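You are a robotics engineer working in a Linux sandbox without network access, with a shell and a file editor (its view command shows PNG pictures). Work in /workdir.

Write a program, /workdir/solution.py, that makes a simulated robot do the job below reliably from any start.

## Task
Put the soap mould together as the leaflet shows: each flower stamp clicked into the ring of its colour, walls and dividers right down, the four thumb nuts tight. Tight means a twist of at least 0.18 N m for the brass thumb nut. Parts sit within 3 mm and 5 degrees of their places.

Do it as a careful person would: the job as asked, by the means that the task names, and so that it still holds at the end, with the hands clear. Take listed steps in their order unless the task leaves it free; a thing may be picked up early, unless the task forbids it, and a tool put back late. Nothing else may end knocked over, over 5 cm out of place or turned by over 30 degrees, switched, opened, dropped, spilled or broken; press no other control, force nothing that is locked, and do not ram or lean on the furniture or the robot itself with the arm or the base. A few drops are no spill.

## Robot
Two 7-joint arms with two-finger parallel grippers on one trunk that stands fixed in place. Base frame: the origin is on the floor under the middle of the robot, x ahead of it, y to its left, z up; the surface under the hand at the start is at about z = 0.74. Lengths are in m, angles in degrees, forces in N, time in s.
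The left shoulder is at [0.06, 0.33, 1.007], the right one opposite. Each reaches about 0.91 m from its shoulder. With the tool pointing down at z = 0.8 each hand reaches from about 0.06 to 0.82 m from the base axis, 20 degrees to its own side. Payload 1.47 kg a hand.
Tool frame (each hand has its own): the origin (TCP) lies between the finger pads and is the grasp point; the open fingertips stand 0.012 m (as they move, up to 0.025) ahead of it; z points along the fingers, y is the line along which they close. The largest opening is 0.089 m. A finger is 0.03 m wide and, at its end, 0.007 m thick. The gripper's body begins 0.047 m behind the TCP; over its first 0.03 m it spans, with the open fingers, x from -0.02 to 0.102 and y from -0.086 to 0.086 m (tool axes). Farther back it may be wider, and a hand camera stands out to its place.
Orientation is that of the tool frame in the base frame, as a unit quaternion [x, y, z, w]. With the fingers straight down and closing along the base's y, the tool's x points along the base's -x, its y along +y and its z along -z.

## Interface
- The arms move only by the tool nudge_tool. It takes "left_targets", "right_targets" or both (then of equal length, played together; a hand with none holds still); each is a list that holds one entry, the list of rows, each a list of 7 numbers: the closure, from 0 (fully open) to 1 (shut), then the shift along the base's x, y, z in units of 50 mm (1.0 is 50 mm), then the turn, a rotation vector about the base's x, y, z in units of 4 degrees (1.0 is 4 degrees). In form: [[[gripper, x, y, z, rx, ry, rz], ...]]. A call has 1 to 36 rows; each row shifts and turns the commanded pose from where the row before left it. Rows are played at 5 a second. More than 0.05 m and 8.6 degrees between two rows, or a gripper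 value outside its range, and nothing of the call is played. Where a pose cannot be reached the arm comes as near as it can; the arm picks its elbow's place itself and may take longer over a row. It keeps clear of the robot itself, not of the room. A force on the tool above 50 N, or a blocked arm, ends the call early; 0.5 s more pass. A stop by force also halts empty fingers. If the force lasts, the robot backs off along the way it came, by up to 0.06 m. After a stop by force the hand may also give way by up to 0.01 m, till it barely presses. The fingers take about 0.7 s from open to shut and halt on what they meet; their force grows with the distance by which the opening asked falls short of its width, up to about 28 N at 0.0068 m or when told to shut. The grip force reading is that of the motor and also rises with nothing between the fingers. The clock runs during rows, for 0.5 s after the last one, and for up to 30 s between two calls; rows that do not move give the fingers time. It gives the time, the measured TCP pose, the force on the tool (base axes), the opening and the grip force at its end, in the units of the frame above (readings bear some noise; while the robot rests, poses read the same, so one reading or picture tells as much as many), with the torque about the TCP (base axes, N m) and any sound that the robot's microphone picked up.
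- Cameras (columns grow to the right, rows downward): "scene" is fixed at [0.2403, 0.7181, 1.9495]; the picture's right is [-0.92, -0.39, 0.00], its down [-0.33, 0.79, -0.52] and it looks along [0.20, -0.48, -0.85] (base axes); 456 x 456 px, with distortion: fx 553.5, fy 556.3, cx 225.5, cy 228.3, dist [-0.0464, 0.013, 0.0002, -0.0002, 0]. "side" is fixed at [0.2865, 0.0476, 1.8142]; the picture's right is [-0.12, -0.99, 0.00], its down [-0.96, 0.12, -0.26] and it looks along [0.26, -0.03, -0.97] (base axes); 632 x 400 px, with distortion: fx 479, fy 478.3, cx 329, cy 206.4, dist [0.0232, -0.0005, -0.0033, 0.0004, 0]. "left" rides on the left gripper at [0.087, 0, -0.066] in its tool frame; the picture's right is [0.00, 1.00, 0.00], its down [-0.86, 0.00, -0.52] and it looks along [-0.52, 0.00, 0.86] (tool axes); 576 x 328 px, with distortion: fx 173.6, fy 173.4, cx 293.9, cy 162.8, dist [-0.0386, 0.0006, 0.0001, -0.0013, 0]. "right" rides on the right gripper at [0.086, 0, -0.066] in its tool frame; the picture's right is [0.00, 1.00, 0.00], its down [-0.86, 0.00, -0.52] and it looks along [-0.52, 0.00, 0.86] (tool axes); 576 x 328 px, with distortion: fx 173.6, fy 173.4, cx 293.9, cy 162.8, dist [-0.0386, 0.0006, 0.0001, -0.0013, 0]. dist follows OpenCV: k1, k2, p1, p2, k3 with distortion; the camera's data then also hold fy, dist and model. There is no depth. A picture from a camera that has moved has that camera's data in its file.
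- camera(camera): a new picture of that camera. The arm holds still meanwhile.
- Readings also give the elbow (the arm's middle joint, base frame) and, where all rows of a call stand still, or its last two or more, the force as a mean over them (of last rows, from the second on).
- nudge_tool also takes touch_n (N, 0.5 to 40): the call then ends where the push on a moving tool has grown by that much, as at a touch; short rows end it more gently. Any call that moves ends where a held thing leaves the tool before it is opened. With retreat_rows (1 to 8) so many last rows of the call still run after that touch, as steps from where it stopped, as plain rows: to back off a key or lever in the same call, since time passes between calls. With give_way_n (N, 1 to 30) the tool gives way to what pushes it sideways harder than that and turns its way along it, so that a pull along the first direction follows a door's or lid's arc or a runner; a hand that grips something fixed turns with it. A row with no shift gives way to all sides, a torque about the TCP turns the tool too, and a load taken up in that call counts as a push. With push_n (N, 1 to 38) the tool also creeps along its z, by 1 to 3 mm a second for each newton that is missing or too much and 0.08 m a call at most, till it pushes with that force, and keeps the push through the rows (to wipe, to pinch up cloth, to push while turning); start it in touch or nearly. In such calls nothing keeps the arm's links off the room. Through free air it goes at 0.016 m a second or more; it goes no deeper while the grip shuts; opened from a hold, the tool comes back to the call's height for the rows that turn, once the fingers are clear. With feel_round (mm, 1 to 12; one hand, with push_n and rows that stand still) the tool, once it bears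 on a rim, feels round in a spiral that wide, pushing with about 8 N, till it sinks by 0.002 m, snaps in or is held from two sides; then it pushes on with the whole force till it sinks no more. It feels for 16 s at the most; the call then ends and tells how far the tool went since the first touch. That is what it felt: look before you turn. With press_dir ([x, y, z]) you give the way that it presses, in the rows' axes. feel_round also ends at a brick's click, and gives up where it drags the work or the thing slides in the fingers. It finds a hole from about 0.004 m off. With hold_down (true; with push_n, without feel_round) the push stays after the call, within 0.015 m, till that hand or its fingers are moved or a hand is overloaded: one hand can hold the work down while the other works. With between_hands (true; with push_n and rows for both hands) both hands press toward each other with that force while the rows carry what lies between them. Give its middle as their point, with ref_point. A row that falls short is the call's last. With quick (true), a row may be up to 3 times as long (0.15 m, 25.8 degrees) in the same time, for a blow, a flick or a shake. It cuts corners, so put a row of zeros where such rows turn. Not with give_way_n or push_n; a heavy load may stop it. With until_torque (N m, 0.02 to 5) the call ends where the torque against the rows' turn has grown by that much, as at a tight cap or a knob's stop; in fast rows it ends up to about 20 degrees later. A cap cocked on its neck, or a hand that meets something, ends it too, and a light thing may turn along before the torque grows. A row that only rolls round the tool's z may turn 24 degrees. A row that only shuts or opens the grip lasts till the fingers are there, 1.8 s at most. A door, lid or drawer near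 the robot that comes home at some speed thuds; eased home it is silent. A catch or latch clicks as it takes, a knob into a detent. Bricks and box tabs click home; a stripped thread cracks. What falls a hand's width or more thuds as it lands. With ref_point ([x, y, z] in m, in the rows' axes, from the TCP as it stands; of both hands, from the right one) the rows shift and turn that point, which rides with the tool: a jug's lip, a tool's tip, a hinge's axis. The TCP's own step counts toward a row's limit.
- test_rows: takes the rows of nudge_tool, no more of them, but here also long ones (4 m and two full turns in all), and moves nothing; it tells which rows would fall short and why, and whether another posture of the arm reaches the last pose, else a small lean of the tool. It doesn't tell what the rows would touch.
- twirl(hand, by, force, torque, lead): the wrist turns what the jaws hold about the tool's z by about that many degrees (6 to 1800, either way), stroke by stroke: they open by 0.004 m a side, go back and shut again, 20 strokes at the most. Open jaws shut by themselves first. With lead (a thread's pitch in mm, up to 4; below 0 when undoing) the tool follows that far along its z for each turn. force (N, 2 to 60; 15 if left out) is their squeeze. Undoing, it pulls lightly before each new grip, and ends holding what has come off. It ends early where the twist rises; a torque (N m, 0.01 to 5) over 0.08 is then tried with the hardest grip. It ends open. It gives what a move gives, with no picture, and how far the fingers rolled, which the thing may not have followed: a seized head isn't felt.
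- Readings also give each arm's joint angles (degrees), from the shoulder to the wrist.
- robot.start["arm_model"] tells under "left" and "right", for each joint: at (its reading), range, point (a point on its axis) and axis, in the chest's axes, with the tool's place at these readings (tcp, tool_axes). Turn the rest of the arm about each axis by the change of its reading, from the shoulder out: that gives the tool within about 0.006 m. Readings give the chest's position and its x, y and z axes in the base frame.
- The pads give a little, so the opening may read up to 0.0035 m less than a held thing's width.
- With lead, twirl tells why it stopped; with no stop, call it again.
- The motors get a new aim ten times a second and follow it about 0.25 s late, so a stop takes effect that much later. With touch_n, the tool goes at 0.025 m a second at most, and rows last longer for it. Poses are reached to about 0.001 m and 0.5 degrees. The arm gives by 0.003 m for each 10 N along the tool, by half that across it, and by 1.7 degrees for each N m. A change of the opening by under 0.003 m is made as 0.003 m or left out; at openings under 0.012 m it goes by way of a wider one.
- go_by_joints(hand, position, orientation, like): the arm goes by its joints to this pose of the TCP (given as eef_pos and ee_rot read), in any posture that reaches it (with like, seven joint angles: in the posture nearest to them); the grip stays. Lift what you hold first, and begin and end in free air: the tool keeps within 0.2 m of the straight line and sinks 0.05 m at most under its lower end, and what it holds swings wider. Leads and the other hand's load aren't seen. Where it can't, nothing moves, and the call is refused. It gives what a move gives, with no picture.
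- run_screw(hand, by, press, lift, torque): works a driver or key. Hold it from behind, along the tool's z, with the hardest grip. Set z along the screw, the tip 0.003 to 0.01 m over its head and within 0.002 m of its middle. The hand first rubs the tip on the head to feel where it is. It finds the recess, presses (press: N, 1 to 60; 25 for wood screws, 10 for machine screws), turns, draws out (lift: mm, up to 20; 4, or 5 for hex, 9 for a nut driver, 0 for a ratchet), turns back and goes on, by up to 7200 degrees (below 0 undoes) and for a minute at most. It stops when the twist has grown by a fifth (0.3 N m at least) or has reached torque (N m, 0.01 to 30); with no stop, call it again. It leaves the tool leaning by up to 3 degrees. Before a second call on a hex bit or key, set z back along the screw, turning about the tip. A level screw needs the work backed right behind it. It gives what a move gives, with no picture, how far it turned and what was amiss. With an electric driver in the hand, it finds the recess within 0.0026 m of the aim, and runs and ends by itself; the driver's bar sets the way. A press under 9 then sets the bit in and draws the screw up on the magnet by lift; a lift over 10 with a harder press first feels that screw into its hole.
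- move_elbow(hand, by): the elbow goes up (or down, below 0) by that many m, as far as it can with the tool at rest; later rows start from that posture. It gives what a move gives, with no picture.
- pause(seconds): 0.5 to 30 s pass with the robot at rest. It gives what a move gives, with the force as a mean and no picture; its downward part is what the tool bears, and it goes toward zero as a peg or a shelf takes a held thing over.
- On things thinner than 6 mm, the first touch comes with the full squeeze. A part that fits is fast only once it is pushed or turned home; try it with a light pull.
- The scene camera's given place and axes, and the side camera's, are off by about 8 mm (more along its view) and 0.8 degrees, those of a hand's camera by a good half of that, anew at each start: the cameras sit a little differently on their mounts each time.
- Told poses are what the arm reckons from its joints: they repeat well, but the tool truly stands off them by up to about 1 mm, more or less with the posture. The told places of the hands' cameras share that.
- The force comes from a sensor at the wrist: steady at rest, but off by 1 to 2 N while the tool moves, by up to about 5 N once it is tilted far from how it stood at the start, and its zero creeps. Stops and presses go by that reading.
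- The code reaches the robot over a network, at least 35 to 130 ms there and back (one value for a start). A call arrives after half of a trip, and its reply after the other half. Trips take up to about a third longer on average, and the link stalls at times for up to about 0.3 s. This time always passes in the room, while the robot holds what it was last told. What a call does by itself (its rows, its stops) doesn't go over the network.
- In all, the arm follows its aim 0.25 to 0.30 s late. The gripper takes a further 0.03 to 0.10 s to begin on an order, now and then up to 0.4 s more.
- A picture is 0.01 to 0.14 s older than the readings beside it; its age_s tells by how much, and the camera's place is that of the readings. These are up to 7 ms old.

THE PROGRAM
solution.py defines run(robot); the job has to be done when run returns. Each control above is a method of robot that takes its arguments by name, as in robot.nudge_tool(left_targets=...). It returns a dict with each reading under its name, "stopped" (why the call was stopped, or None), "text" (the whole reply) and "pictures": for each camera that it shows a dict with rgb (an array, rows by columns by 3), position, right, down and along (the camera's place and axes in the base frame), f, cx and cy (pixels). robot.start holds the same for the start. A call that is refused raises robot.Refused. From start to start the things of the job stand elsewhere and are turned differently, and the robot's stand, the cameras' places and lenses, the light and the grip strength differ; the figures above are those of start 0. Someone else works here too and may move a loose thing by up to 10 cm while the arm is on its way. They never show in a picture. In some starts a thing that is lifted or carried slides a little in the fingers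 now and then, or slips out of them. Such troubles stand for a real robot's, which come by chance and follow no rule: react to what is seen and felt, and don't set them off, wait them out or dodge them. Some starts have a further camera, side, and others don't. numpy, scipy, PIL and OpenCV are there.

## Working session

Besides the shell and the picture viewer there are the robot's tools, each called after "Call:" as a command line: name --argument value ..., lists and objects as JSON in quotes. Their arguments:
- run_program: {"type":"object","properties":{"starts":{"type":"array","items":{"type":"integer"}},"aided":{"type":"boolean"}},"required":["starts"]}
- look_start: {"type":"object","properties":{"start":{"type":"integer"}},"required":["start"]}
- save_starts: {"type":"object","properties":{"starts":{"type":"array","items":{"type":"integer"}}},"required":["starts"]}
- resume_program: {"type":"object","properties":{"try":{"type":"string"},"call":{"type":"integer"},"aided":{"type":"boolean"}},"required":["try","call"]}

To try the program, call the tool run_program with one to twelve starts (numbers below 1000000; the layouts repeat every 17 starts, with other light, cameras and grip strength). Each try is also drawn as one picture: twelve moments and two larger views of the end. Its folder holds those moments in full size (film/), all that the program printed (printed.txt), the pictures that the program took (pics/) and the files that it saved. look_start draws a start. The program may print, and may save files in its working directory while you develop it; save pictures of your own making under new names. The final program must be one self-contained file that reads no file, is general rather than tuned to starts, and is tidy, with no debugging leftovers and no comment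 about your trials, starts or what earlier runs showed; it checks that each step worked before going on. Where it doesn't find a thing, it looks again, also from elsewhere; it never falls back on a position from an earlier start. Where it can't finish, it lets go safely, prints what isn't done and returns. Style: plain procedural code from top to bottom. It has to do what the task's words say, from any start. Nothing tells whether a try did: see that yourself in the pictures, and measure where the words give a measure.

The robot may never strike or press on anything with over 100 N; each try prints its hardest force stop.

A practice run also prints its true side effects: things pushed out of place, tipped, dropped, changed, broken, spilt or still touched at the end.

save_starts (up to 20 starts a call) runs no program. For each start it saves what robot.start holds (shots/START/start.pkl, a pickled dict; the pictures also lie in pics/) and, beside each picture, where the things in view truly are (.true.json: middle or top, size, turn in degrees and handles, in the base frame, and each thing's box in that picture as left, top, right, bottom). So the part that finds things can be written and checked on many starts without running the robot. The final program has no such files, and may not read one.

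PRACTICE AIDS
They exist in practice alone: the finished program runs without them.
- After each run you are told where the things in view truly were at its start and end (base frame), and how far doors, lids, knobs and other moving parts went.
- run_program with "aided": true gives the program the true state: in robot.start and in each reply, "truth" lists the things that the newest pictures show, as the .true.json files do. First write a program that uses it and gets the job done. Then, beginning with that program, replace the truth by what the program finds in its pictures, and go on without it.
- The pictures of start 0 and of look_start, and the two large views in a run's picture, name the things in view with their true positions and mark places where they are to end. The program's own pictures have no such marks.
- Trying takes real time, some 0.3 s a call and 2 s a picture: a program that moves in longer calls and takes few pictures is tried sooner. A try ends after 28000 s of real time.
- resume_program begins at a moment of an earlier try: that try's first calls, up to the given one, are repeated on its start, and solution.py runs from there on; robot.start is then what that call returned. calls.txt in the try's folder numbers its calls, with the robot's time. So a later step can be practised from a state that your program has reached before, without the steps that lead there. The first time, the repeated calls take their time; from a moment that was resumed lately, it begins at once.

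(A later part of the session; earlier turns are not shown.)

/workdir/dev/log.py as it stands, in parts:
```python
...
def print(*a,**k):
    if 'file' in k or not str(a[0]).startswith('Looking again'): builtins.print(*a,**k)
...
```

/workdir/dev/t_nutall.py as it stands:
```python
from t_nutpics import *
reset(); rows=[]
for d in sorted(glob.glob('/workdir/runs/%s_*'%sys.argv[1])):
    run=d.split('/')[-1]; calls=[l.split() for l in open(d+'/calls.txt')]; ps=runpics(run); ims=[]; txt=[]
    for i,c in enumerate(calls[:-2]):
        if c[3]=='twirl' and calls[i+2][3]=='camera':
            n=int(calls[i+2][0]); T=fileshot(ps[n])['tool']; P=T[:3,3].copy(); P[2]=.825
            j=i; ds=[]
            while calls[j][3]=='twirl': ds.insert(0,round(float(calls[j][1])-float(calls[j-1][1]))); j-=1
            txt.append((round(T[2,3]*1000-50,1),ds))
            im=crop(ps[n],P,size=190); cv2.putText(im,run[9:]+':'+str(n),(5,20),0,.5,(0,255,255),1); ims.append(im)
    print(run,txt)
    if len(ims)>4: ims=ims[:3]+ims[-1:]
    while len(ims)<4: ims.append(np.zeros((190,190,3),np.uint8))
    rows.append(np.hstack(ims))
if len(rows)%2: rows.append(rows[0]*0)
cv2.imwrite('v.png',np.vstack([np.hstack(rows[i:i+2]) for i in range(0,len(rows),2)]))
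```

Call:
run_program --starts '[255,257,258,259,260,261,264,266,267,269,270,280]'

```text
start 255: the program ran to its end; ended at 1781 s after 799 calls; force stops 0; side effects: none; picture: runs/040_start255/film.png
truly, at the start (base frame, m): soap mould board middle [0.649, 0.034, 0.783], turned -1.0 degrees; long side wall middle [0.445, 0.236, 0.762], turned -87.0 degrees; blue end wall middle [0.702, -0.185, 0.762], turned 5.0 degrees; wooden clamp bar middle [0.755, -0.262, 0.746], turned -82.0 degrees; long side wall middle [0.553, 0.318, 0.762], turned -78.0 degrees; blue end wall middle [0.73, -0.14, 0.762], turned 9.0 degrees; wooden clamp bar middle [0.705, -0.359, 0.746], turned -83.0 degrees; long divider with two notches middle [0.662, 0.31, 0.77], turned -81.0 degrees; cross divider with one notch middle [0.72, 0.319, 0.77], turned -81.0 degrees; cross divider with one notch middle [0.777, 0.328, 0.77], turned -81.0 degrees; orange flower stamp middle [0.461, -0.087, 0.747], turned 115.0 degrees; orange flower stamp middle [0.615, -0.238, 0.747], turned -93.0 degrees; purple flower stamp middle [0.458, -0.215, 0.747], turned -57.0 degrees; purple flower stamp middle [0.604, -0.141, 0.747], turned -11.0 degrees; green flower stamp middle [0.451, -0.303, 0.747], turned -80.0 degrees; green flower stamp middle [0.537, -0.216, 0.747], turned -100.0 degrees
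truly, at the end (base frame, m): soap mould board middle [0.557, 0.006, 0.783], turned -1.0 degrees; long side wall middle [0.556, -0.082, 0.782], turned -1.0 degrees; blue end wall middle [0.47, 0.006, 0.782], turned -91.0 degrees; wooden clamp bar middle [0.66, 0.004, 0.811], turned -1.0 degrees; long side wall middle [0.558, 0.093, 0.782], turned 179.0 degrees; blue end wall middle [0.644, 0.005, 0.782], turned 89.0 degrees; wooden clamp bar middle [0.455, 0.007, 0.811], turned 179.0 degrees; long divider with two notches middle [0.557, 0.005, 0.782], turned 0.0 degrees; cross divider with one notch middle [0.53, 0.006, 0.783], turned -91.0 degrees; cross divider with one notch middle [0.585, 0.005, 0.783], turned -91.0 degrees; orange flower stamp middle [0.502, -0.034, 0.767], turned 84.0 degrees; orange flower stamp middle [0.503, 0.046, 0.767], turned -18.0 degrees; purple flower stamp middle [0.557, -0.034, 0.767], turned -57.0 degrees; purple flower stamp middle [0.558, 0.046, 0.767], turned -12.0 degrees; green flower stamp middle [0.612, -0.035, 0.767], turned -80.0 degrees; green flower stamp middle [0.613, 0.045, 0.767], turned -97.0 degrees
The mould is assembled.

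start 257: the program ran to its end; ended at 1704 s after 741 calls; force stops 0; side effects: none; picture: runs/040_start257/film.png
truly, at the start (base frame, m): soap mould board middle [0.608, 0.022, 0.783], turned -97.0 degrees; long side wall middle [0.357, 0.264, 0.762], turned -90.0 degrees; blue end wall middle [0.586, -0.149, 0.762], turned 6.0 degrees; wooden clamp bar middle [0.513, -0.396, 0.746], turned -65.0 degrees; long side wall middle [0.407, 0.27, 0.762], turned -92.0 degrees; blue end wall middle [0.603, -0.271, 0.762], turned 158.0 degrees; wooden clamp bar middle [0.601, -0.551, 0.746], turned -118.0 degrees; long divider with two notches middle [0.568, 0.303, 0.77], turned -114.0 degrees; cross divider with one notch middle [0.621, 0.279, 0.77], turned -114.0 degrees; cross divider with one notch middle [0.674, 0.255, 0.77], turned -114.0 degrees; orange flower stamp middle [0.297, -0.128, 0.747], turned 150.0 degrees; orange flower stamp middle [0.35, -0.363, 0.747], turned -66.0 degrees; purple flower stamp middle [0.394, -0.138, 0.747], turned -67.0 degrees; purple flower stamp middle [0.482, -0.28, 0.747], turned -82.0 degrees; green flower stamp middle [0.288, -0.312, 0.747], turned 56.0 degrees; green flower stamp middle [0.391, -0.209, 0.747], turned -106.0 degrees
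truly, at the end (base frame, m): soap mould board middle [0.57, 0.023, 0.783], turned -96.0 degrees; long side wall middle [0.483, 0.032, 0.782], turned -96.0 degrees; blue end wall middle [0.562, -0.064, 0.782], turned -6.0 degrees; wooden clamp bar middle [0.581, 0.125, 0.811], turned 84.0 degrees; long side wall middle [0.658, 0.013, 0.782], turned 84.0 degrees; blue end wall middle [0.58, 0.109, 0.782], turned 174.0 degrees; wooden clamp bar middle [0.559, -0.08, 0.811], turned -96.0 degrees; long divider with two notches middle [0.571, 0.022, 0.782], turned -96.0 degrees; cross divider with one notch middle [0.574, 0.05, 0.783], turned -6.0 degrees; cross divider with one notch middle [0.568, -0.005, 0.783], turned -6.0 degrees; orange flower stamp middle [0.616, 0.073, 0.767], turned 144.0 degrees; orange flower stamp middle [0.537, 0.082, 0.767], turned -72.0 degrees; purple flower stamp middle [0.61, 0.018, 0.767], turned -74.0 degrees; purple flower stamp middle [0.531, 0.027, 0.767], turned -88.0 degrees; green flower stamp middle [0.524, -0.028, 0.767], turned 50.0 degrees; green flower stamp middle [0.604, -0.036, 0.767], turned -109.0 degrees
The mould is assembled.

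start 258: the program ran to its end; ended at 2021 s after 948 calls; force stops 0; side effects: none; picture: runs/040_start258/film.png
truly, at the start (base frame, m): soap mould board middle [0.692, -0.034, 0.783], turned 81.0 degrees; long side wall middle [0.497, 0.208, 0.762], turned -101.0 degrees; blue end wall middle [0.701, -0.24, 0.762], turned 162.0 degrees; wooden clamp bar middle [0.581, -0.555, 0.746], turned -104.0 degrees; long side wall middle [0.583, 0.265, 0.762], turned -104.0 degrees; blue end wall middle [0.655, -0.359, 0.762], turned 45.0 degrees; wooden clamp bar middle [0.671, -0.464, 0.746], turned -94.0 degrees; long divider with two notches middle [0.677, 0.215, 0.77], turned -75.0 degrees; cross divider with one notch middle [0.733, 0.23, 0.77], turned -75.0 degrees; cross divider with one notch middle [0.79, 0.244, 0.77], turned -75.0 degrees; orange flower stamp middle [0.494, -0.15, 0.747], turned -119.0 degrees; orange flower stamp middle [0.557, -0.346, 0.747], turned -112.0 degrees; purple flower stamp middle [0.461, -0.323, 0.747], turned 163.0 degrees; purple flower stamp middle [0.578, -0.212, 0.747], turned -53.0 degrees; green flower stamp middle [0.462, -0.385, 0.747], turned -97.0 degrees; green flower stamp middle [0.507, -0.215, 0.747], turned 3.0 degrees
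truly, at the end (base frame, m): soap mould board middle [0.572, -0.004, 0.783], turned 79.0 degrees; long side wall middle [0.486, 0.013, 0.782], turned -100.0 degrees; blue end wall middle [0.588, 0.082, 0.782], turned 170.0 degrees; wooden clamp bar middle [0.553, -0.104, 0.811], turned -100.0 degrees; long side wall middle [0.659, -0.019, 0.782], turned 79.0 degrees; blue end wall middle [0.557, -0.089, 0.782], turned -11.0 degrees; wooden clamp bar middle [0.59, 0.097, 0.811], turned 79.0 degrees; long divider with two notches middle [0.572, -0.003, 0.782], turned -100.0 degrees; cross divider with one notch middle [0.568, -0.03, 0.783], turned -10.0 degrees; cross divider with one notch middle [0.577, 0.024, 0.783], turned 170.0 degrees; orange flower stamp middle [0.523, -0.051, 0.767], turned -114.0 degrees; orange flower stamp middle [0.601, -0.065, 0.767], turned -108.0 degrees; purple flower stamp middle [0.533, 0.004, 0.767], turned 168.0 degrees; purple flower stamp middle [0.611, -0.011, 0.767], turned -4.0 degrees; green flower stamp middle [0.543, 0.058, 0.767], turned -92.0 degrees; green flower stamp middle [0.621, 0.043, 0.767], turned -23.0 degrees
Looking again: the nut is not where it was.
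Looking again: the nut has slid too far in the fingers.
The mould is assembled.

start 259: the program ran to its end; ended at 1678 s after 712 calls; force stops 0; side effects: none; picture: runs/040_start259/film.png
truly, at the start (base frame, m): soap mould board middle [0.541, 0.115, 0.783], turned -82.0 degrees; long side wall middle [0.317, 0.367, 0.762], turned -84.0 degrees; blue end wall middle [0.582, -0.064, 0.762], turned 6.0 degrees; wooden clamp bar middle [0.565, -0.195, 0.746], turned -94.0 degrees; long side wall middle [0.386, 0.415, 0.762], turned 101.0 degrees; blue end wall middle [0.539, -0.124, 0.762], turned 0.0 degrees; wooden clamp bar middle [0.595, -0.306, 0.746], turned 79.0 degrees; long divider with two notches middle [0.5, 0.415, 0.77], turned -82.0 degrees; cross divider with one notch middle [0.558, 0.423, 0.77], turned -82.0 degrees; cross divider with one notch middle [0.615, 0.431, 0.77], turned -82.0 degrees; orange flower stamp middle [0.356, -0.068, 0.747], turned 82.0 degrees; orange flower stamp middle [0.409, -0.186, 0.747], turned -90.0 degrees; purple flower stamp middle [0.33, -0.138, 0.747], turned -87.0 degrees; purple flower stamp middle [0.366, 0.01, 0.747], turned 162.0 degrees; green flower stamp middle [0.411, -0.243, 0.747], turned -21.0 degrees; green flower stamp middle [0.396, -0.121, 0.747], turned -96.0 degrees
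truly, at the end (base frame, m): soap mould board middle [0.521, 0.097, 0.783], turned -83.0 degrees; long side wall middle [0.434, 0.086, 0.782], turned -83.0 degrees; blue end wall middle [0.511, 0.183, 0.782], turned -173.0 degrees; wooden clamp bar middle [0.535, -0.005, 0.811], turned -83.0 degrees; long side wall middle [0.608, 0.108, 0.782], turned 97.0 degrees; blue end wall middle [0.533, 0.01, 0.782], turned 7.0 degrees; wooden clamp bar middle [0.508, 0.199, 0.811], turned 97.0 degrees; long divider with two notches middle [0.522, 0.097, 0.782], turned -83.0 degrees; cross divider with one notch middle [0.526, 0.07, 0.783], turned 7.0 degrees; cross divider with one notch middle [0.518, 0.124, 0.783], turned 7.0 degrees; orange flower stamp middle [0.553, 0.157, 0.767], turned 78.0 degrees; orange flower stamp middle [0.474, 0.146, 0.767], turned -97.0 degrees; purple flower stamp middle [0.481, 0.092, 0.767], turned -95.0 degrees; purple flower stamp middle [0.56, 0.102, 0.767], turned 154.0 degrees; green flower stamp middle [0.488, 0.037, 0.767], turned -29.0 degrees; green flower stamp middle [0.568, 0.047, 0.767], turned -104.0 degrees
The mould is assembled.

start 260: the program ran to its end; ended at 2363 s after 1072 calls; force stops 0; side effects: none; picture: runs/040_start260/film.png
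truly, at the start (base frame, m): soap mould board middle [0.695, 0.2, 0.783], turned -91.0 degrees; long side wall middle [0.429, 0.435, 0.762], turned -81.0 degrees; blue end wall middle [0.72, 0.009, 0.762], turned -7.0 degrees; wooden clamp bar middle [0.855, -0.117, 0.746], turned -89.0 degrees; long side wall middle [0.482, 0.526, 0.762], turned -88.0 degrees; blue end wall middle [0.705, -0.042, 0.762], turned 6.0 degrees; wooden clamp bar middle [0.668, -0.321, 0.746], turned -84.0 degrees; long divider with two notches middle [0.605, 0.436, 0.77], turned -63.0 degrees; cross divider with one notch middle [0.657, 0.463, 0.77], turned -63.0 degrees; cross divider with one notch middle [0.708, 0.489, 0.77], turned -63.0 degrees; orange flower stamp middle [0.469, 0.013, 0.747], turned -73.0 degrees; orange flower stamp middle [0.667, -0.127, 0.747], turned -114.0 degrees; purple flower stamp middle [0.493, -0.059, 0.747], turned -112.0 degrees; purple flower stamp middle [0.521, 0.07, 0.747], turned -157.0 degrees; green flower stamp middle [0.475, -0.216, 0.747], turned -30.0 degrees; green flower stamp middle [0.593, -0.016, 0.747], turned -83.0 degrees
truly, at the end (base frame, m): soap mould board middle [0.586, 0.037, 0.783], turned -89.0 degrees; long side wall middle [0.498, 0.036, 0.782], turned -89.0 degrees; blue end wall middle [0.585, 0.124, 0.782], turned -179.0 degrees; wooden clamp bar middle [0.584, 0.14, 0.811], turned 91.0 degrees; long side wall middle [0.674, 0.039, 0.782], turned 91.0 degrees; blue end wall middle [0.587, -0.05, 0.782], turned 1.0 degrees; wooden clamp bar middle [0.587, -0.066, 0.811], turned -89.0 degrees; long divider with two notches middle [0.586, 0.037, 0.782], turned -90.0 degrees; cross divider with one notch middle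 [0.587, 0.01, 0.783], turned 1.0 degrees; cross divider with one notch middle [0.586, 0.064, 0.783], turned 1.0 degrees; orange flower stamp middle [0.625, 0.093, 0.767], turned -74.0 degrees; orange flower stamp middle [0.545, 0.092, 0.767], turned -113.0 degrees; purple flower stamp middle [0.546, 0.037, 0.767], turned -110.0 degrees; purple flower stamp middle [0.626, 0.038, 0.767], turned 176.0 degrees; green flower stamp middle [0.547, -0.018, 0.767], turned -30.0 degrees; green flower stamp middle [0.626, -0.017, 0.767], turned -81.0 degrees
Looking again: the stamp is not where it was.
Looking again: the board did not follow the hands.
The mould is assembled.

start 261: the program ran to its end; ended at 1875 s after 848 calls; force stops 0; side effects: none; picture: runs/040_start261/film.png
truly, at the start (base frame, m): soap mould board middle [0.704, 0.015, 0.783], turned -88.0 degrees; long side wall middle [0.45, 0.308, 0.762], turned -71.0 degrees; blue end wall middle [0.723, -0.168, 0.762], turned 9.0 degrees; wooden clamp bar middle [0.784, -0.283, 0.746], turned 99.0 degrees; long side wall middle [0.53, 0.317, 0.762], turned -84.0 degrees; blue end wall middle [0.699, -0.216, 0.762], turned 3.0 degrees; wooden clamp bar middle [0.81, -0.38, 0.746], turned -95.0 degrees; long divider with two notches middle [0.631, 0.281, 0.77], turned -100.0 degrees; cross divider with one notch middle [0.688, 0.27, 0.77], turned -100.0 degrees; cross divider with one notch middle [0.745, 0.26, 0.77], turned -100.0 degrees; orange flower stamp middle [0.498, -0.057, 0.747], turned -120.0 degrees; orange flower stamp middle [0.599, -0.363, 0.747], turned 31.0 degrees; purple flower stamp middle [0.499, -0.208, 0.747], turned -73.0 degrees; purple flower stamp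 middle [0.561, -0.185, 0.747], turned -49.0 degrees; green flower stamp middle [0.522, -0.377, 0.747], turned -94.0 degrees; green flower stamp middle [0.557, -0.285, 0.747], turned -75.0 degrees
truly, at the end (base frame, m): soap mould board middle [0.596, 0.025, 0.783], turned -88.0 degrees; long side wall middle [0.509, 0.021, 0.782], turned -88.0 degrees; blue end wall middle [0.593, 0.112, 0.782], turned -178.0 degrees; wooden clamp bar middle [0.6, -0.078, 0.811], turned -88.0 degrees; long side wall middle [0.684, 0.028, 0.782], turned 92.0 degrees; blue end wall middle [0.6, -0.062, 0.782], turned 2.0 degrees; wooden clamp bar middle [0.592, 0.128, 0.811], turned 92.0 degrees; long divider with two notches middle [0.597, 0.025, 0.782], turned -88.0 degrees; cross divider with one notch middle [0.596, 0.053, 0.783], turned 2.0 degrees; cross divider with one notch middle [0.598, -0.002, 0.783], turned 2.0 degrees; orange flower stamp middle [0.634, 0.081, 0.767], turned -73.0 degrees; orange flower stamp middle [0.554, 0.078, 0.767], turned 32.0 degrees; purple flower stamp middle [0.556, 0.023, 0.767], turned -86.0 degrees; purple flower stamp middle [0.636, 0.026, 0.767], turned -46.0 degrees; green flower stamp middle [0.558, -0.032, 0.767], turned -91.0 degrees; green flower stamp middle [0.638, -0.029, 0.767], turned -74.0 degrees
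The mould is assembled.

start 264: the program ran to its end; ended at 2017 s after 915 calls; force stops 0; side effects: none; picture: runs/040_start264/film.png
truly, at the start (base frame, m): soap mould board middle [0.648, 0.005, 0.783], turned -163.0 degrees; long side wall middle [0.429, 0.329, 0.762], turned -76.0 degrees; blue end wall middle [0.723, -0.21, 0.762], turned 3.0 degrees; wooden clamp bar middle [0.656, -0.328, 0.746], turned -83.0 degrees; long side wall middle [0.527, 0.328, 0.762], turned -75.0 degrees; blue end wall middle [0.637, -0.265, 0.762], turned -4.0 degrees; wooden clamp bar middle [0.603, -0.485, 0.746], turned -155.0 degrees; long divider with two notches middle [0.637, 0.267, 0.77], turned -77.0 degrees; cross divider with one notch middle [0.693, 0.28, 0.77], turned -77.0 degrees; cross divider with one notch middle [0.75, 0.292, 0.77], turned -77.0 degrees; orange flower stamp middle [0.435, -0.089, 0.747], turned 74.0 degrees; orange flower stamp middle [0.486, -0.347, 0.747], turned 17.0 degrees; purple flower stamp middle [0.418, -0.236, 0.747], turned -122.0 degrees; purple flower stamp middle [0.433, -0.172, 0.747], turned 23.0 degrees; green flower stamp middle [0.472, -0.408, 0.747], turned -131.0 degrees; green flower stamp middle [0.55, -0.206, 0.747], turned -70.0 degrees
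truly, at the end (base frame, m): soap mould board middle [0.568, -0.027, 0.783], turned -163.0 degrees; long side wall middle [0.542, 0.057, 0.782], turned -163.0 degrees; blue end wall middle [0.651, -0.001, 0.782], turned 107.0 degrees; wooden clamp bar middle [0.666, 0.004, 0.811], turned 17.0 degrees; long side wall middle [0.594, -0.111, 0.782], turned 17.0 degrees; blue end wall middle [0.485, -0.053, 0.782], turned -73.0 degrees; wooden clamp bar middle [0.47, -0.057, 0.811], turned -163.0 degrees; long divider with two notches middle [0.568, -0.027, 0.782], turned -163.0 degrees; cross divider with one notch middle [0.542, -0.035, 0.783], turned -73.0 degrees; cross divider with one notch middle [0.595, -0.019, 0.783], turned -73.0 degrees; orange flower stamp middle [0.609, 0.028, 0.767], turned 76.0 degrees; orange flower stamp middle [0.632, -0.049, 0.767], turned 20.0 degrees; purple flower stamp middle [0.58, -0.065, 0.767], turned -120.0 degrees; purple flower stamp middle [0.556, 0.011, 0.767], turned 11.0 degrees; green flower stamp middle [0.527, -0.081, 0.767], turned -144.0 degrees; green flower stamp middle [0.504, -0.005, 0.767], turned -24.0 degrees
Looking again: the right arm did not get to its place (stopped in row 5 (right hand): the held thing left the tool; the commanded pose is now the measured one).
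The mould is assembled.

start 266: the program ran to its end; ended at 1778 s after 784 calls; force stops 0; side effects: none; picture: runs/040_start266/film.png
truly, at the start (base frame, m): soap mould board middle [0.555, -0.018, 0.783], turned 90.0 degrees; long side wall middle [0.398, 0.283, 0.762], turned -78.0 degrees; blue end wall middle [0.58, -0.202, 0.762], turned -175.0 degrees; wooden clamp bar middle [0.746, -0.373, 0.746], turned 99.0 degrees; long side wall middle [0.514, 0.288, 0.762], turned -100.0 degrees; blue end wall middle [0.666, -0.279, 0.762], turned 0.0 degrees; wooden clamp bar middle [0.6, -0.519, 0.746], turned -116.0 degrees; long divider with two notches middle [0.604, 0.238, 0.77], turned -78.0 degrees; cross divider with one notch middle [0.66, 0.25, 0.77], turned -78.0 degrees; cross divider with one notch middle [0.717, 0.262, 0.77], turned -78.0 degrees; orange flower stamp middle [0.325, -0.237, 0.747], turned 71.0 degrees; orange flower stamp middle [0.38, -0.39, 0.747], turned -98.0 degrees; purple flower stamp middle [0.367, -0.332, 0.747], turned -82.0 degrees; purple flower stamp middle [0.414, -0.208, 0.747], turned 163.0 degrees; green flower stamp middle [0.32, -0.393, 0.747], turned 120.0 degrees; green flower stamp middle [0.472, -0.278, 0.747], turned -105.0 degrees
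truly, at the end (base frame, m): soap mould board middle [0.555, -0.018, 0.783], turned 90.0 degrees; long side wall middle [0.468, -0.02, 0.782], turned -90.0 degrees; blue end wall middle [0.554, 0.069, 0.782], turned -179.0 degrees; wooden clamp bar middle [0.555, 0.085, 0.811], turned 91.0 degrees; long side wall middle [0.643, -0.017, 0.782], turned 90.0 degrees; blue end wall middle [0.557, -0.105, 0.782], turned 1.0 degrees; wooden clamp bar middle [0.556, -0.121, 0.811], turned -90.0 degrees; long divider with two notches middle [0.556, -0.018, 0.782], turned -89.0 degrees; cross divider with one notch middle [0.556, -0.046, 0.783], turned -179.0 degrees; cross divider with one notch middle [0.556, 0.009, 0.783], turned 1.0 degrees; orange flower stamp middle [0.516, -0.074, 0.767], turned 73.0 degrees; orange flower stamp middle [0.596, -0.073, 0.767], turned -52.0 degrees; purple flower stamp middle [0.515, -0.019, 0.767], turned -80.0 degrees; purple flower stamp middle [0.595, -0.018, 0.767], turned 165.0 degrees; green flower stamp middle [0.515, 0.036, 0.767], turned 121.0 degrees; green flower stamp middle [0.595, 0.037, 0.767], turned -104.0 degrees
Looking again: the stamp is not where it was.
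Looking again: the cross divider is not where it was.
The mould is assembled.

start 267: the program ran to its end; ended at 1683 s after 737 calls; force stops 0; side effects: none; picture: runs/040_start267/film.png
truly, at the start (base frame, m): soap mould board middle [0.603, -0.024, 0.783], turned 20.0 degrees; long side wall middle [0.396, 0.293, 0.762], turned 90.0 degrees; blue end wall middle [0.664, -0.211, 0.762], turned 10.0 degrees; wooden clamp bar middle [0.59, -0.341, 0.746], turned -93.0 degrees; long side wall middle [0.338, 0.233, 0.762], turned -93.0 degrees; blue end wall middle [0.586, -0.279, 0.762], turned 9.0 degrees; wooden clamp bar middle [0.587, -0.423, 0.746], turned -89.0 degrees; long divider with two notches middle [0.567, 0.255, 0.77], turned -66.0 degrees; cross divider with one notch middle [0.62, 0.278, 0.77], turned -66.0 degrees; cross divider with one notch middle [0.673, 0.301, 0.77], turned -66.0 degrees; orange flower stamp middle [0.364, -0.163, 0.747], turned -98.0 degrees; orange flower stamp middle [0.426, -0.359, 0.747], turned -84.0 degrees; purple flower stamp middle [0.363, -0.238, 0.747], turned -104.0 degrees; purple flower stamp middle [0.539, -0.218, 0.747], turned -66.0 degrees; green flower stamp middle [0.347, -0.329, 0.747], turned -94.0 degrees; green flower stamp middle [0.441, -0.206, 0.747], turned -25.0 degrees
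truly, at the end (base frame, m): soap mould board middle [0.564, -0.024, 0.783], turned 19.0 degrees; long side wall middle [0.592, -0.108, 0.782], turned 19.0 degrees; blue end wall middle [0.646, 0.004, 0.782], turned 109.0 degrees; wooden clamp bar middle [0.662, 0.009, 0.811], turned 19.0 degrees; long side wall middle [0.535, 0.059, 0.782], turned -161.0 degrees; blue end wall middle [0.481, -0.053, 0.782], turned -71.0 degrees; wooden clamp bar middle [0.467, -0.058, 0.811], turned -161.0 degrees; long divider with two notches middle [0.564, -0.025, 0.782], turned 19.0 degrees; cross divider with one notch middle [0.59, -0.016, 0.783], turned -71.0 degrees; cross divider with one notch middle [0.539, -0.034, 0.783], turned -71.0 degrees; orange flower stamp middle [0.499, -0.004, 0.767], turned -93.0 degrees; orange flower stamp middle [0.525, -0.08, 0.767], turned -81.0 degrees; purple flower stamp middle [0.551, 0.013, 0.767], turned -100.0 degrees; purple flower stamp middle [0.577, -0.062, 0.767], turned -17.0 degrees; green flower stamp middle [0.629, -0.044, 0.767], turned -89.0 degrees; green flower stamp middle [0.603, 0.031, 0.767], turned -21.0 degrees
The mould is assembled.

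start 269: the program ran to its end; ended at 2461 s after 1036 calls; force stops 0; side effects: none; picture: runs/040_start269/film.png
truly, at the start (base frame, m): soap mould board middle [0.709, -0.039, 0.783], turned -87.0 degrees; long side wall middle [0.465, 0.2, 0.762], turned -95.0 degrees; blue end wall middle [0.741, -0.267, 0.762], turned -7.0 degrees; wooden clamp bar middle [0.766, -0.404, 0.746], turned -89.0 degrees; long side wall middle [0.537, 0.241, 0.762], turned -96.0 degrees; blue end wall middle [0.743, -0.21, 0.762], turned 5.0 degrees; wooden clamp bar middle [0.749, -0.55, 0.746], turned 108.0 degrees; long divider with two notches middle [0.646, 0.274, 0.77], turned -84.0 degrees; cross divider with one notch middle [0.704, 0.28, 0.77], turned -84.0 degrees; cross divider with one notch middle [0.762, 0.286, 0.77], turned -84.0 degrees; orange flower stamp middle [0.496, -0.125, 0.747], turned -87.0 degrees; orange flower stamp middle [0.616, -0.301, 0.747], turned -82.0 degrees; purple flower stamp middle [0.458, -0.349, 0.747], turned -106.0 degrees; purple flower stamp middle [0.488, -0.247, 0.747], turned -119.0 degrees; green flower stamp middle [0.518, -0.402, 0.747], turned -126.0 degrees; green flower stamp middle [0.579, -0.23, 0.747], turned -98.0 degrees
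truly, at the end (base frame, m): soap mould board middle [0.539, -0.067, 0.783], turned -87.0 degrees; long side wall middle [0.451, -0.072, 0.782], turned -87.0 degrees; blue end wall middle [0.544, -0.154, 0.782], turned 3.0 degrees; wooden clamp bar middle [0.545, -0.17, 0.811], turned -87.0 degrees; long side wall middle [0.627, -0.062, 0.782], turned 93.0 degrees; blue end wall middle [0.534, 0.02, 0.782], turned -177.0 degrees; wooden clamp bar middle [0.533, 0.036, 0.811], turned 93.0 degrees; long divider with two notches middle [0.539, -0.067, 0.782], turned -87.0 degrees; cross divider with one notch middle [0.54, -0.095, 0.783], turned -177.0 degrees; cross divider with one notch middle [0.538, -0.04, 0.783], turned 3.0 degrees; orange flower stamp middle [0.495, -0.014, 0.767], turned -83.0 degrees; orange flower stamp middle [0.575, -0.01, 0.767], turned -79.0 degrees; purple flower stamp middle [0.499, -0.069, 0.767], turned -103.0 degrees; purple flower stamp middle [0.578, -0.065, 0.767], turned -115.0 degrees; green flower stamp middle [0.502, -0.124, 0.767], turned -123.0 degrees; green flower stamp middle [0.582, -0.12, 0.767], turned -96.0 degrees
Looking again: the left arm did not get to its place (stopped in row 12 (left hand): the held thing left the tool; the commanded pose is now the measured one).
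Looking again: the stamp is not where it was.
Looking again: the board is out of reach.
Looking again: the nut is not where it was.
Looking again: the nut is not where it was.
The mould is assembled.

start 270: the program ran to its end; ended at 1671 s after 754 calls; force stops 0; side effects: none; picture: runs/040_start270/film.png
truly, at the start (base frame, m): soap mould board middle [0.6, 0.02, 0.783], turned 78.0 degrees; long side wall middle [0.378, 0.29, 0.762], turned 100.0 degrees; blue end wall middle [0.63, -0.173, 0.762], turned 4.0 degrees; wooden clamp bar middle [0.691, -0.312, 0.746], turned -87.0 degrees; long side wall middle [0.461, 0.316, 0.762], turned -80.0 degrees; blue end wall middle [0.667, -0.227, 0.762], turned 14.0 degrees; wooden clamp bar middle [0.688, -0.466, 0.746], turned -93.0 degrees; long divider with two notches middle [0.523, 0.354, 0.77], turned -74.0 degrees; cross divider with one notch middle [0.579, 0.37, 0.77], turned -74.0 degrees; cross divider with one notch middle [0.635, 0.385, 0.77], turned -74.0 degrees; orange flower stamp middle [0.406, -0.119, 0.747], turned 135.0 degrees; orange flower stamp middle [0.545, -0.31, 0.747], turned -92.0 degrees; purple flower stamp middle [0.41, -0.206, 0.747], turned 53.0 degrees; purple flower stamp middle [0.474, -0.186, 0.747], turned -75.0 degrees; green flower stamp middle [0.45, -0.312, 0.747], turned -79.0 degrees; green flower stamp middle [0.537, -0.234, 0.747], turned 116.0 degrees
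truly, at the end (base frame, m): soap mould board middle [0.571, 0.011, 0.783], turned 78.0 degrees; long side wall middle [0.657, -0.007, 0.782], turned 78.0 degrees; blue end wall middle [0.554, -0.074, 0.782], turned -12.0 degrees; wooden clamp bar middle [0.592, 0.112, 0.811], turned 79.0 degrees; long side wall middle [0.486, 0.028, 0.782], turned -102.0 degrees; blue end wall middle [0.589, 0.096, 0.782], turned 168.0 degrees; wooden clamp bar middle [0.551, -0.09, 0.811], turned -102.0 degrees; long divider with two notches middle [0.572, 0.011, 0.782], turned -102.0 degrees; cross divider with one notch middle [0.567, -0.017, 0.783], turned -12.0 degrees; cross divider with one notch middle [0.578, 0.037, 0.783], turned -12.0 degrees; orange flower stamp middle [0.521, -0.035, 0.767], turned 138.0 degrees; orange flower stamp middle [0.599, -0.051, 0.767], turned -44.0 degrees; purple flower stamp middle [0.532, 0.019, 0.767], turned 57.0 degrees; purple flower stamp middle [0.61, 0.003, 0.767], turned -71.0 degrees; green flower stamp middle [0.543, 0.073, 0.767], turned -76.0 degrees; green flower stamp middle [0.622, 0.057, 0.767], turned 74.0 degrees
The mould is assembled.

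start 280: the program ran to its end; ended at 2271 s after 1030 calls; force stops 0; side effects: none; picture: runs/040_start280/film.png
truly, at the start (base frame, m): soap mould board middle [0.679, 0.062, 0.783], turned -175.0 degrees; long side wall middle [0.48, 0.306, 0.762], turned -83.0 degrees; blue end wall middle [0.721, -0.106, 0.762], turned -8.0 degrees; wooden clamp bar middle [0.767, -0.244, 0.746], turned -89.0 degrees; long side wall middle [0.541, 0.406, 0.762], turned 92.0 degrees; blue end wall middle [0.789, -0.17, 0.762], turned 15.0 degrees; wooden clamp bar middle [0.843, -0.354, 0.746], turned -102.0 degrees; long divider with two notches middle [0.646, 0.273, 0.77], turned -77.0 degrees; cross divider with one notch middle [0.703, 0.286, 0.77], turned -77.0 degrees; cross divider with one notch middle [0.759, 0.298, 0.77], turned -77.0 degrees; orange flower stamp middle [0.474, -0.16, 0.747], turned -11.0 degrees; orange flower stamp middle [0.566, -0.371, 0.747], turned 130.0 degrees; purple flower stamp middle [0.479, -0.27, 0.747], turned -151.0 degrees; purple flower stamp middle [0.502, -0.052, 0.747], turned -121.0 degrees; green flower stamp middle [0.497, -0.342, 0.747], turned 19.0 degrees; green flower stamp middle [0.551, -0.246, 0.747], turned 119.0 degrees
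truly, at the end (base frame, m): soap mould board middle [0.541, 0.035, 0.783], turned -174.0 degrees; long side wall middle [0.551, -0.052, 0.782], turned 6.0 degrees; blue end wall middle [0.455, 0.025, 0.782], turned -84.0 degrees; wooden clamp bar middle [0.44, 0.024, 0.811], turned -174.0 degrees; long side wall middle [0.532, 0.123, 0.782], turned -174.0 degrees; blue end wall middle [0.628, 0.044, 0.782], turned 96.0 degrees; wooden clamp bar middle [0.643, 0.047, 0.811], turned 6.0 degrees; long divider with two notches middle [0.542, 0.034, 0.782], turned 6.0 degrees; cross divider with one notch middle [0.514, 0.031, 0.783], turned -84.0 degrees; cross divider with one notch middle [0.57, 0.037, 0.783], turned -84.0 degrees; orange flower stamp middle [0.592, 0.081, 0.767], turned -5.0 degrees; orange flower stamp middle [0.6, 0.001, 0.767], turned 135.0 degrees; purple flower stamp middle [0.546, -0.005, 0.767], turned -145.0 degrees; purple flower stamp middle [0.537, 0.075, 0.767], turned -162.0 degrees; green flower stamp middle [0.491, -0.01, 0.767], turned 24.0 degrees; green flower stamp middle [0.483, 0.069, 0.767], turned 125.0 degrees
Looking again: the left arm did not get to its place (stopped in row 6 (left hand): the held thing left the tool; the commanded pose is now the measured one).
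Looking again: the cross divider has slid too far in the fingers.
Looking again: the right arm did not get to its place (stopped in row 19 (right hand): the held thing left the tool; the commanded pose is now the measured one).
The mould is assembled.
```

```bash
cd /workdir/dev; OMP_NUM_THREADS=1 python3 t_nutall.py 040 | sed 's/np.float64//g'; python3 - <<'E'
import numpy as np
# true end poses (mm, deg): board | side x2 | end x2 | bar x2 | long | cross x2 | orange x2 purple x2 green x2
D='''255 557 6 -1|556 -82 -1|558 93 179|470 6 -91|644 5 89|660 4 -1|455 7 179|557 5 0|530 6 -91|585 5 -91|502 -34|503 46|557 -34|558 46|612 -35|613 45
257 570 23 -96|483 32 -96|658 13 84|562 -64 -6|580 109 174|581 125 84|559 -80 -96|571 22 -96|574 50 -6|568 -5 -6|616 73|537 82|610 18|531 27|524 -28|604 -36
258 572 -4 79|486 13 -100|659 -19 79|588 82 170|557 -89 -11|553 -104 -100|590 97 79|572 -3 -100|568 -30 -10|577 24 170|523 -51|601 -65|533 4|611 -11|543 58|621 43
259 521 97 -83|434 86 -83|608 108 97|511 183 -173|533 10 7|535 -5 -83|508 199 97|522 97 -83|526 70 7|518 124 7|553 157|474 146|481 92|560 102|488 37|568 47
260 586 37 -89|498 36 -89|674 39 91|585 124 -179|587 -50 1|584 140 91|587 -66 -89|586 37 -90|587 10 1|586 64 1|625 93|545 92|546 37|626 38|547 -18|626 -17
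261 596 25 -88|509 21 -88|684 28 92|593 112 -178|600 -62 2|600 -78 -88|592 128 92|597 25 -88|596 53 2|598 -2 2|634 81|554 78|556 23|636 26|558 -32|638 -29
264 568 -27 -163|542 57 -163|594 -111 17|651 -1 107|485 -53 -73|666 4 17|470 -57 -163|568 -27 -163|542 -35 -73|595 -19 -73|609 28|632 -49|580 -65|556 11|527 -81|504 -5
266 555 -18 90|468 -20 -90|643 -17 90|554 69 -179|557 -105 1|555 85 91|556 -121 -90|556 -18 -89|556 -46 -179|556 9 1|516 -74|596 -73|515 -19|595 -18|515 36|595 37
267 564 -24 19|592 -108 19|535 59 -161|646 4 109|481 -53 -71|662 9 19|467 -58 -161|564 -25 19|590 -16 -71|539 -34 -71|499 -4|525 -80|551 13|577 -62|629 -44|603 31
269 539 -67 -87|451 -72 -87|627 -62 93|544 -154 3|534 20 -177|545 -170 -87|533 36 93|539 -67 -87|540 -95 -177|538 -40 3|495 -14|575 -10|499 -69|578 -65|502 -124|582 -120
270 571 11 78|657 -7 78|486 28 -102|554 -74 -12|589 96 168|592 112 79|551 -90 -102|572 11 -102|567 -17 -12|578 37 -12|521 -35|599 -51|532 19|610 3|543 73|622 57
280 541 35 -174|551 -52 6|532 123 -174|455 25 -84|628 44 96|440 24 -174|643 47 6|542 34 6|514 31 -84|570 37 -84|592 81|600 1|546 -5|537 75|491 -10|483 69'''
N=[(0,87.5,0)]*2+[(87,0,90)]*2+[(102.6,0,0)]*2+[(0,0,0)]+[(27.5,0,90)]*2+[(55,40)]*2+[(0,40)]*2+[(55,40)]*2
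for l in D.split('\n'):
    P=[list(map(float,x.split())) for x in l.split('|')]; s,bx,by,a=P[0]; e=[];t=[];xs=[]
    for p,n in zip(P[1:],N):
        z=complex(p[0]-bx,p[1]-by)*np.exp(-1j*np.radians(a)); e.append(np.hypot(abs(z.real)-n[0],abs(z.imag)-n[1])); xs.append(round(z.real/55))
        if len(p)==3: t.append(abs((p[2]-a-n[2]+90)%180-90))
    print(int(s),'worst %.1f mm %.0f deg'%(max(e),max(t)),'stamp columns',xs[-6:])
E
```

```text
040_start255 [((846.2), [62, 60, 23]), ((846.6), [63, 60, 34]), ((848.1), [60, 60, 34]), ((846.7), [60, 60, 34])]
040_start257 [((849.2), [61, 60, 34]), ((847.5), [62, 60, 33]), ((848.9), [64, 59, 33]), ((849.9), [61, 60, 34])]
040_start258 [((848.6), [63, 59, 23]), ((852.8), [59, 59, 34]), ((849.6), [62, 77]), ((847.4), [61, 60, 33])]
040_start259 [((846.1), [63, 60, 24]), ((847.0), [62, 60, 33]), ((847.9), [62, 60, 34]), ((847.2), [62, 70, 22])]
040_start260 [((845.5), [62, 60, 34]), ((849.1), [64, 60, 23]), ((849.0), [61, 61, 35]), ((846.7), [60, 61, 34])]
040_start261 [((846.7), [64, 60, 23]), ((848.8), [63, 60, 24]), ((846.8), [24]), ((846.8), [63, 60, 34])]
040_start264 [((846.9), [22]), ((847.3), [62, 60, 33]), ((847.9), [64, 61, 24]), ((850.0), [64, 60, 24])]
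040_start266 [((847.4), [23]), ((845.4), [60, 59, 34]), ((846.4), [60, 60, 34]), ((847.9), [23])]
040_start267 [((846.9), [61, 61, 35]), ((847.5), [61, 60, 34]), ((848.4), [62, 60, 33]), ((847.6), [63, 61, 24])]
040_start269 [((853.5), [64, 60, 26]), ((847.0), [64, 60, 23]), ((846.8), [24]), ((848.5), [64, 60, 23])]
040_start270 [((847.2), [65, 60, 23]), ((848.4), [63, 60, 33]), ((846.4), [63, 60, 25]), ((846.7), [62, 60, 24])]
040_start280 [((846.8), [64, 60, 23]), ((847.5), [35]), ((846.9), [62, 61, 33]), ((845.3), [62, 61, 26])]
255 worst 1.5 mm 1 deg stamp columns [-1, -1, 0, 0, 1, 1]
257 worst 1.4 mm 0 deg stamp columns [-1, -1, 0, 0, 1, 1]
258 worst 2.0 mm 1 deg stamp columns [-1, -1, 0, 0, 1, 1]
259 worst 1.7 mm 0 deg stamp columns [-1, -1, 0, 0, 1, 1]
260 worst 1.0 mm 1 deg stamp columns [-1, -1, 0, 0, 1, 1]
261 worst 1.1 mm 0 deg stamp columns [-1, -1, 0, 0, 1, 1]
264 worst 1.0 mm 0 deg stamp columns [-1, -1, 0, 0, 1, 1]
266 worst 2.1 mm 1 deg stamp columns [-1, -1, 0, 0, 1, 1]
267 worst 1.4 mm 0 deg stamp columns [-1, -1, 0, 0, 1, 1]
269 worst 1.2 mm 0 deg stamp columns [-1, -1, 0, 0, 1, 1]
270 worst 2.0 mm 1 deg stamp columns [-1, -1, 0, 0, 1, 1]
280 worst 1.9 mm 0 deg stamp columns [-1, -1, 0, 0, 1, 1]
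```

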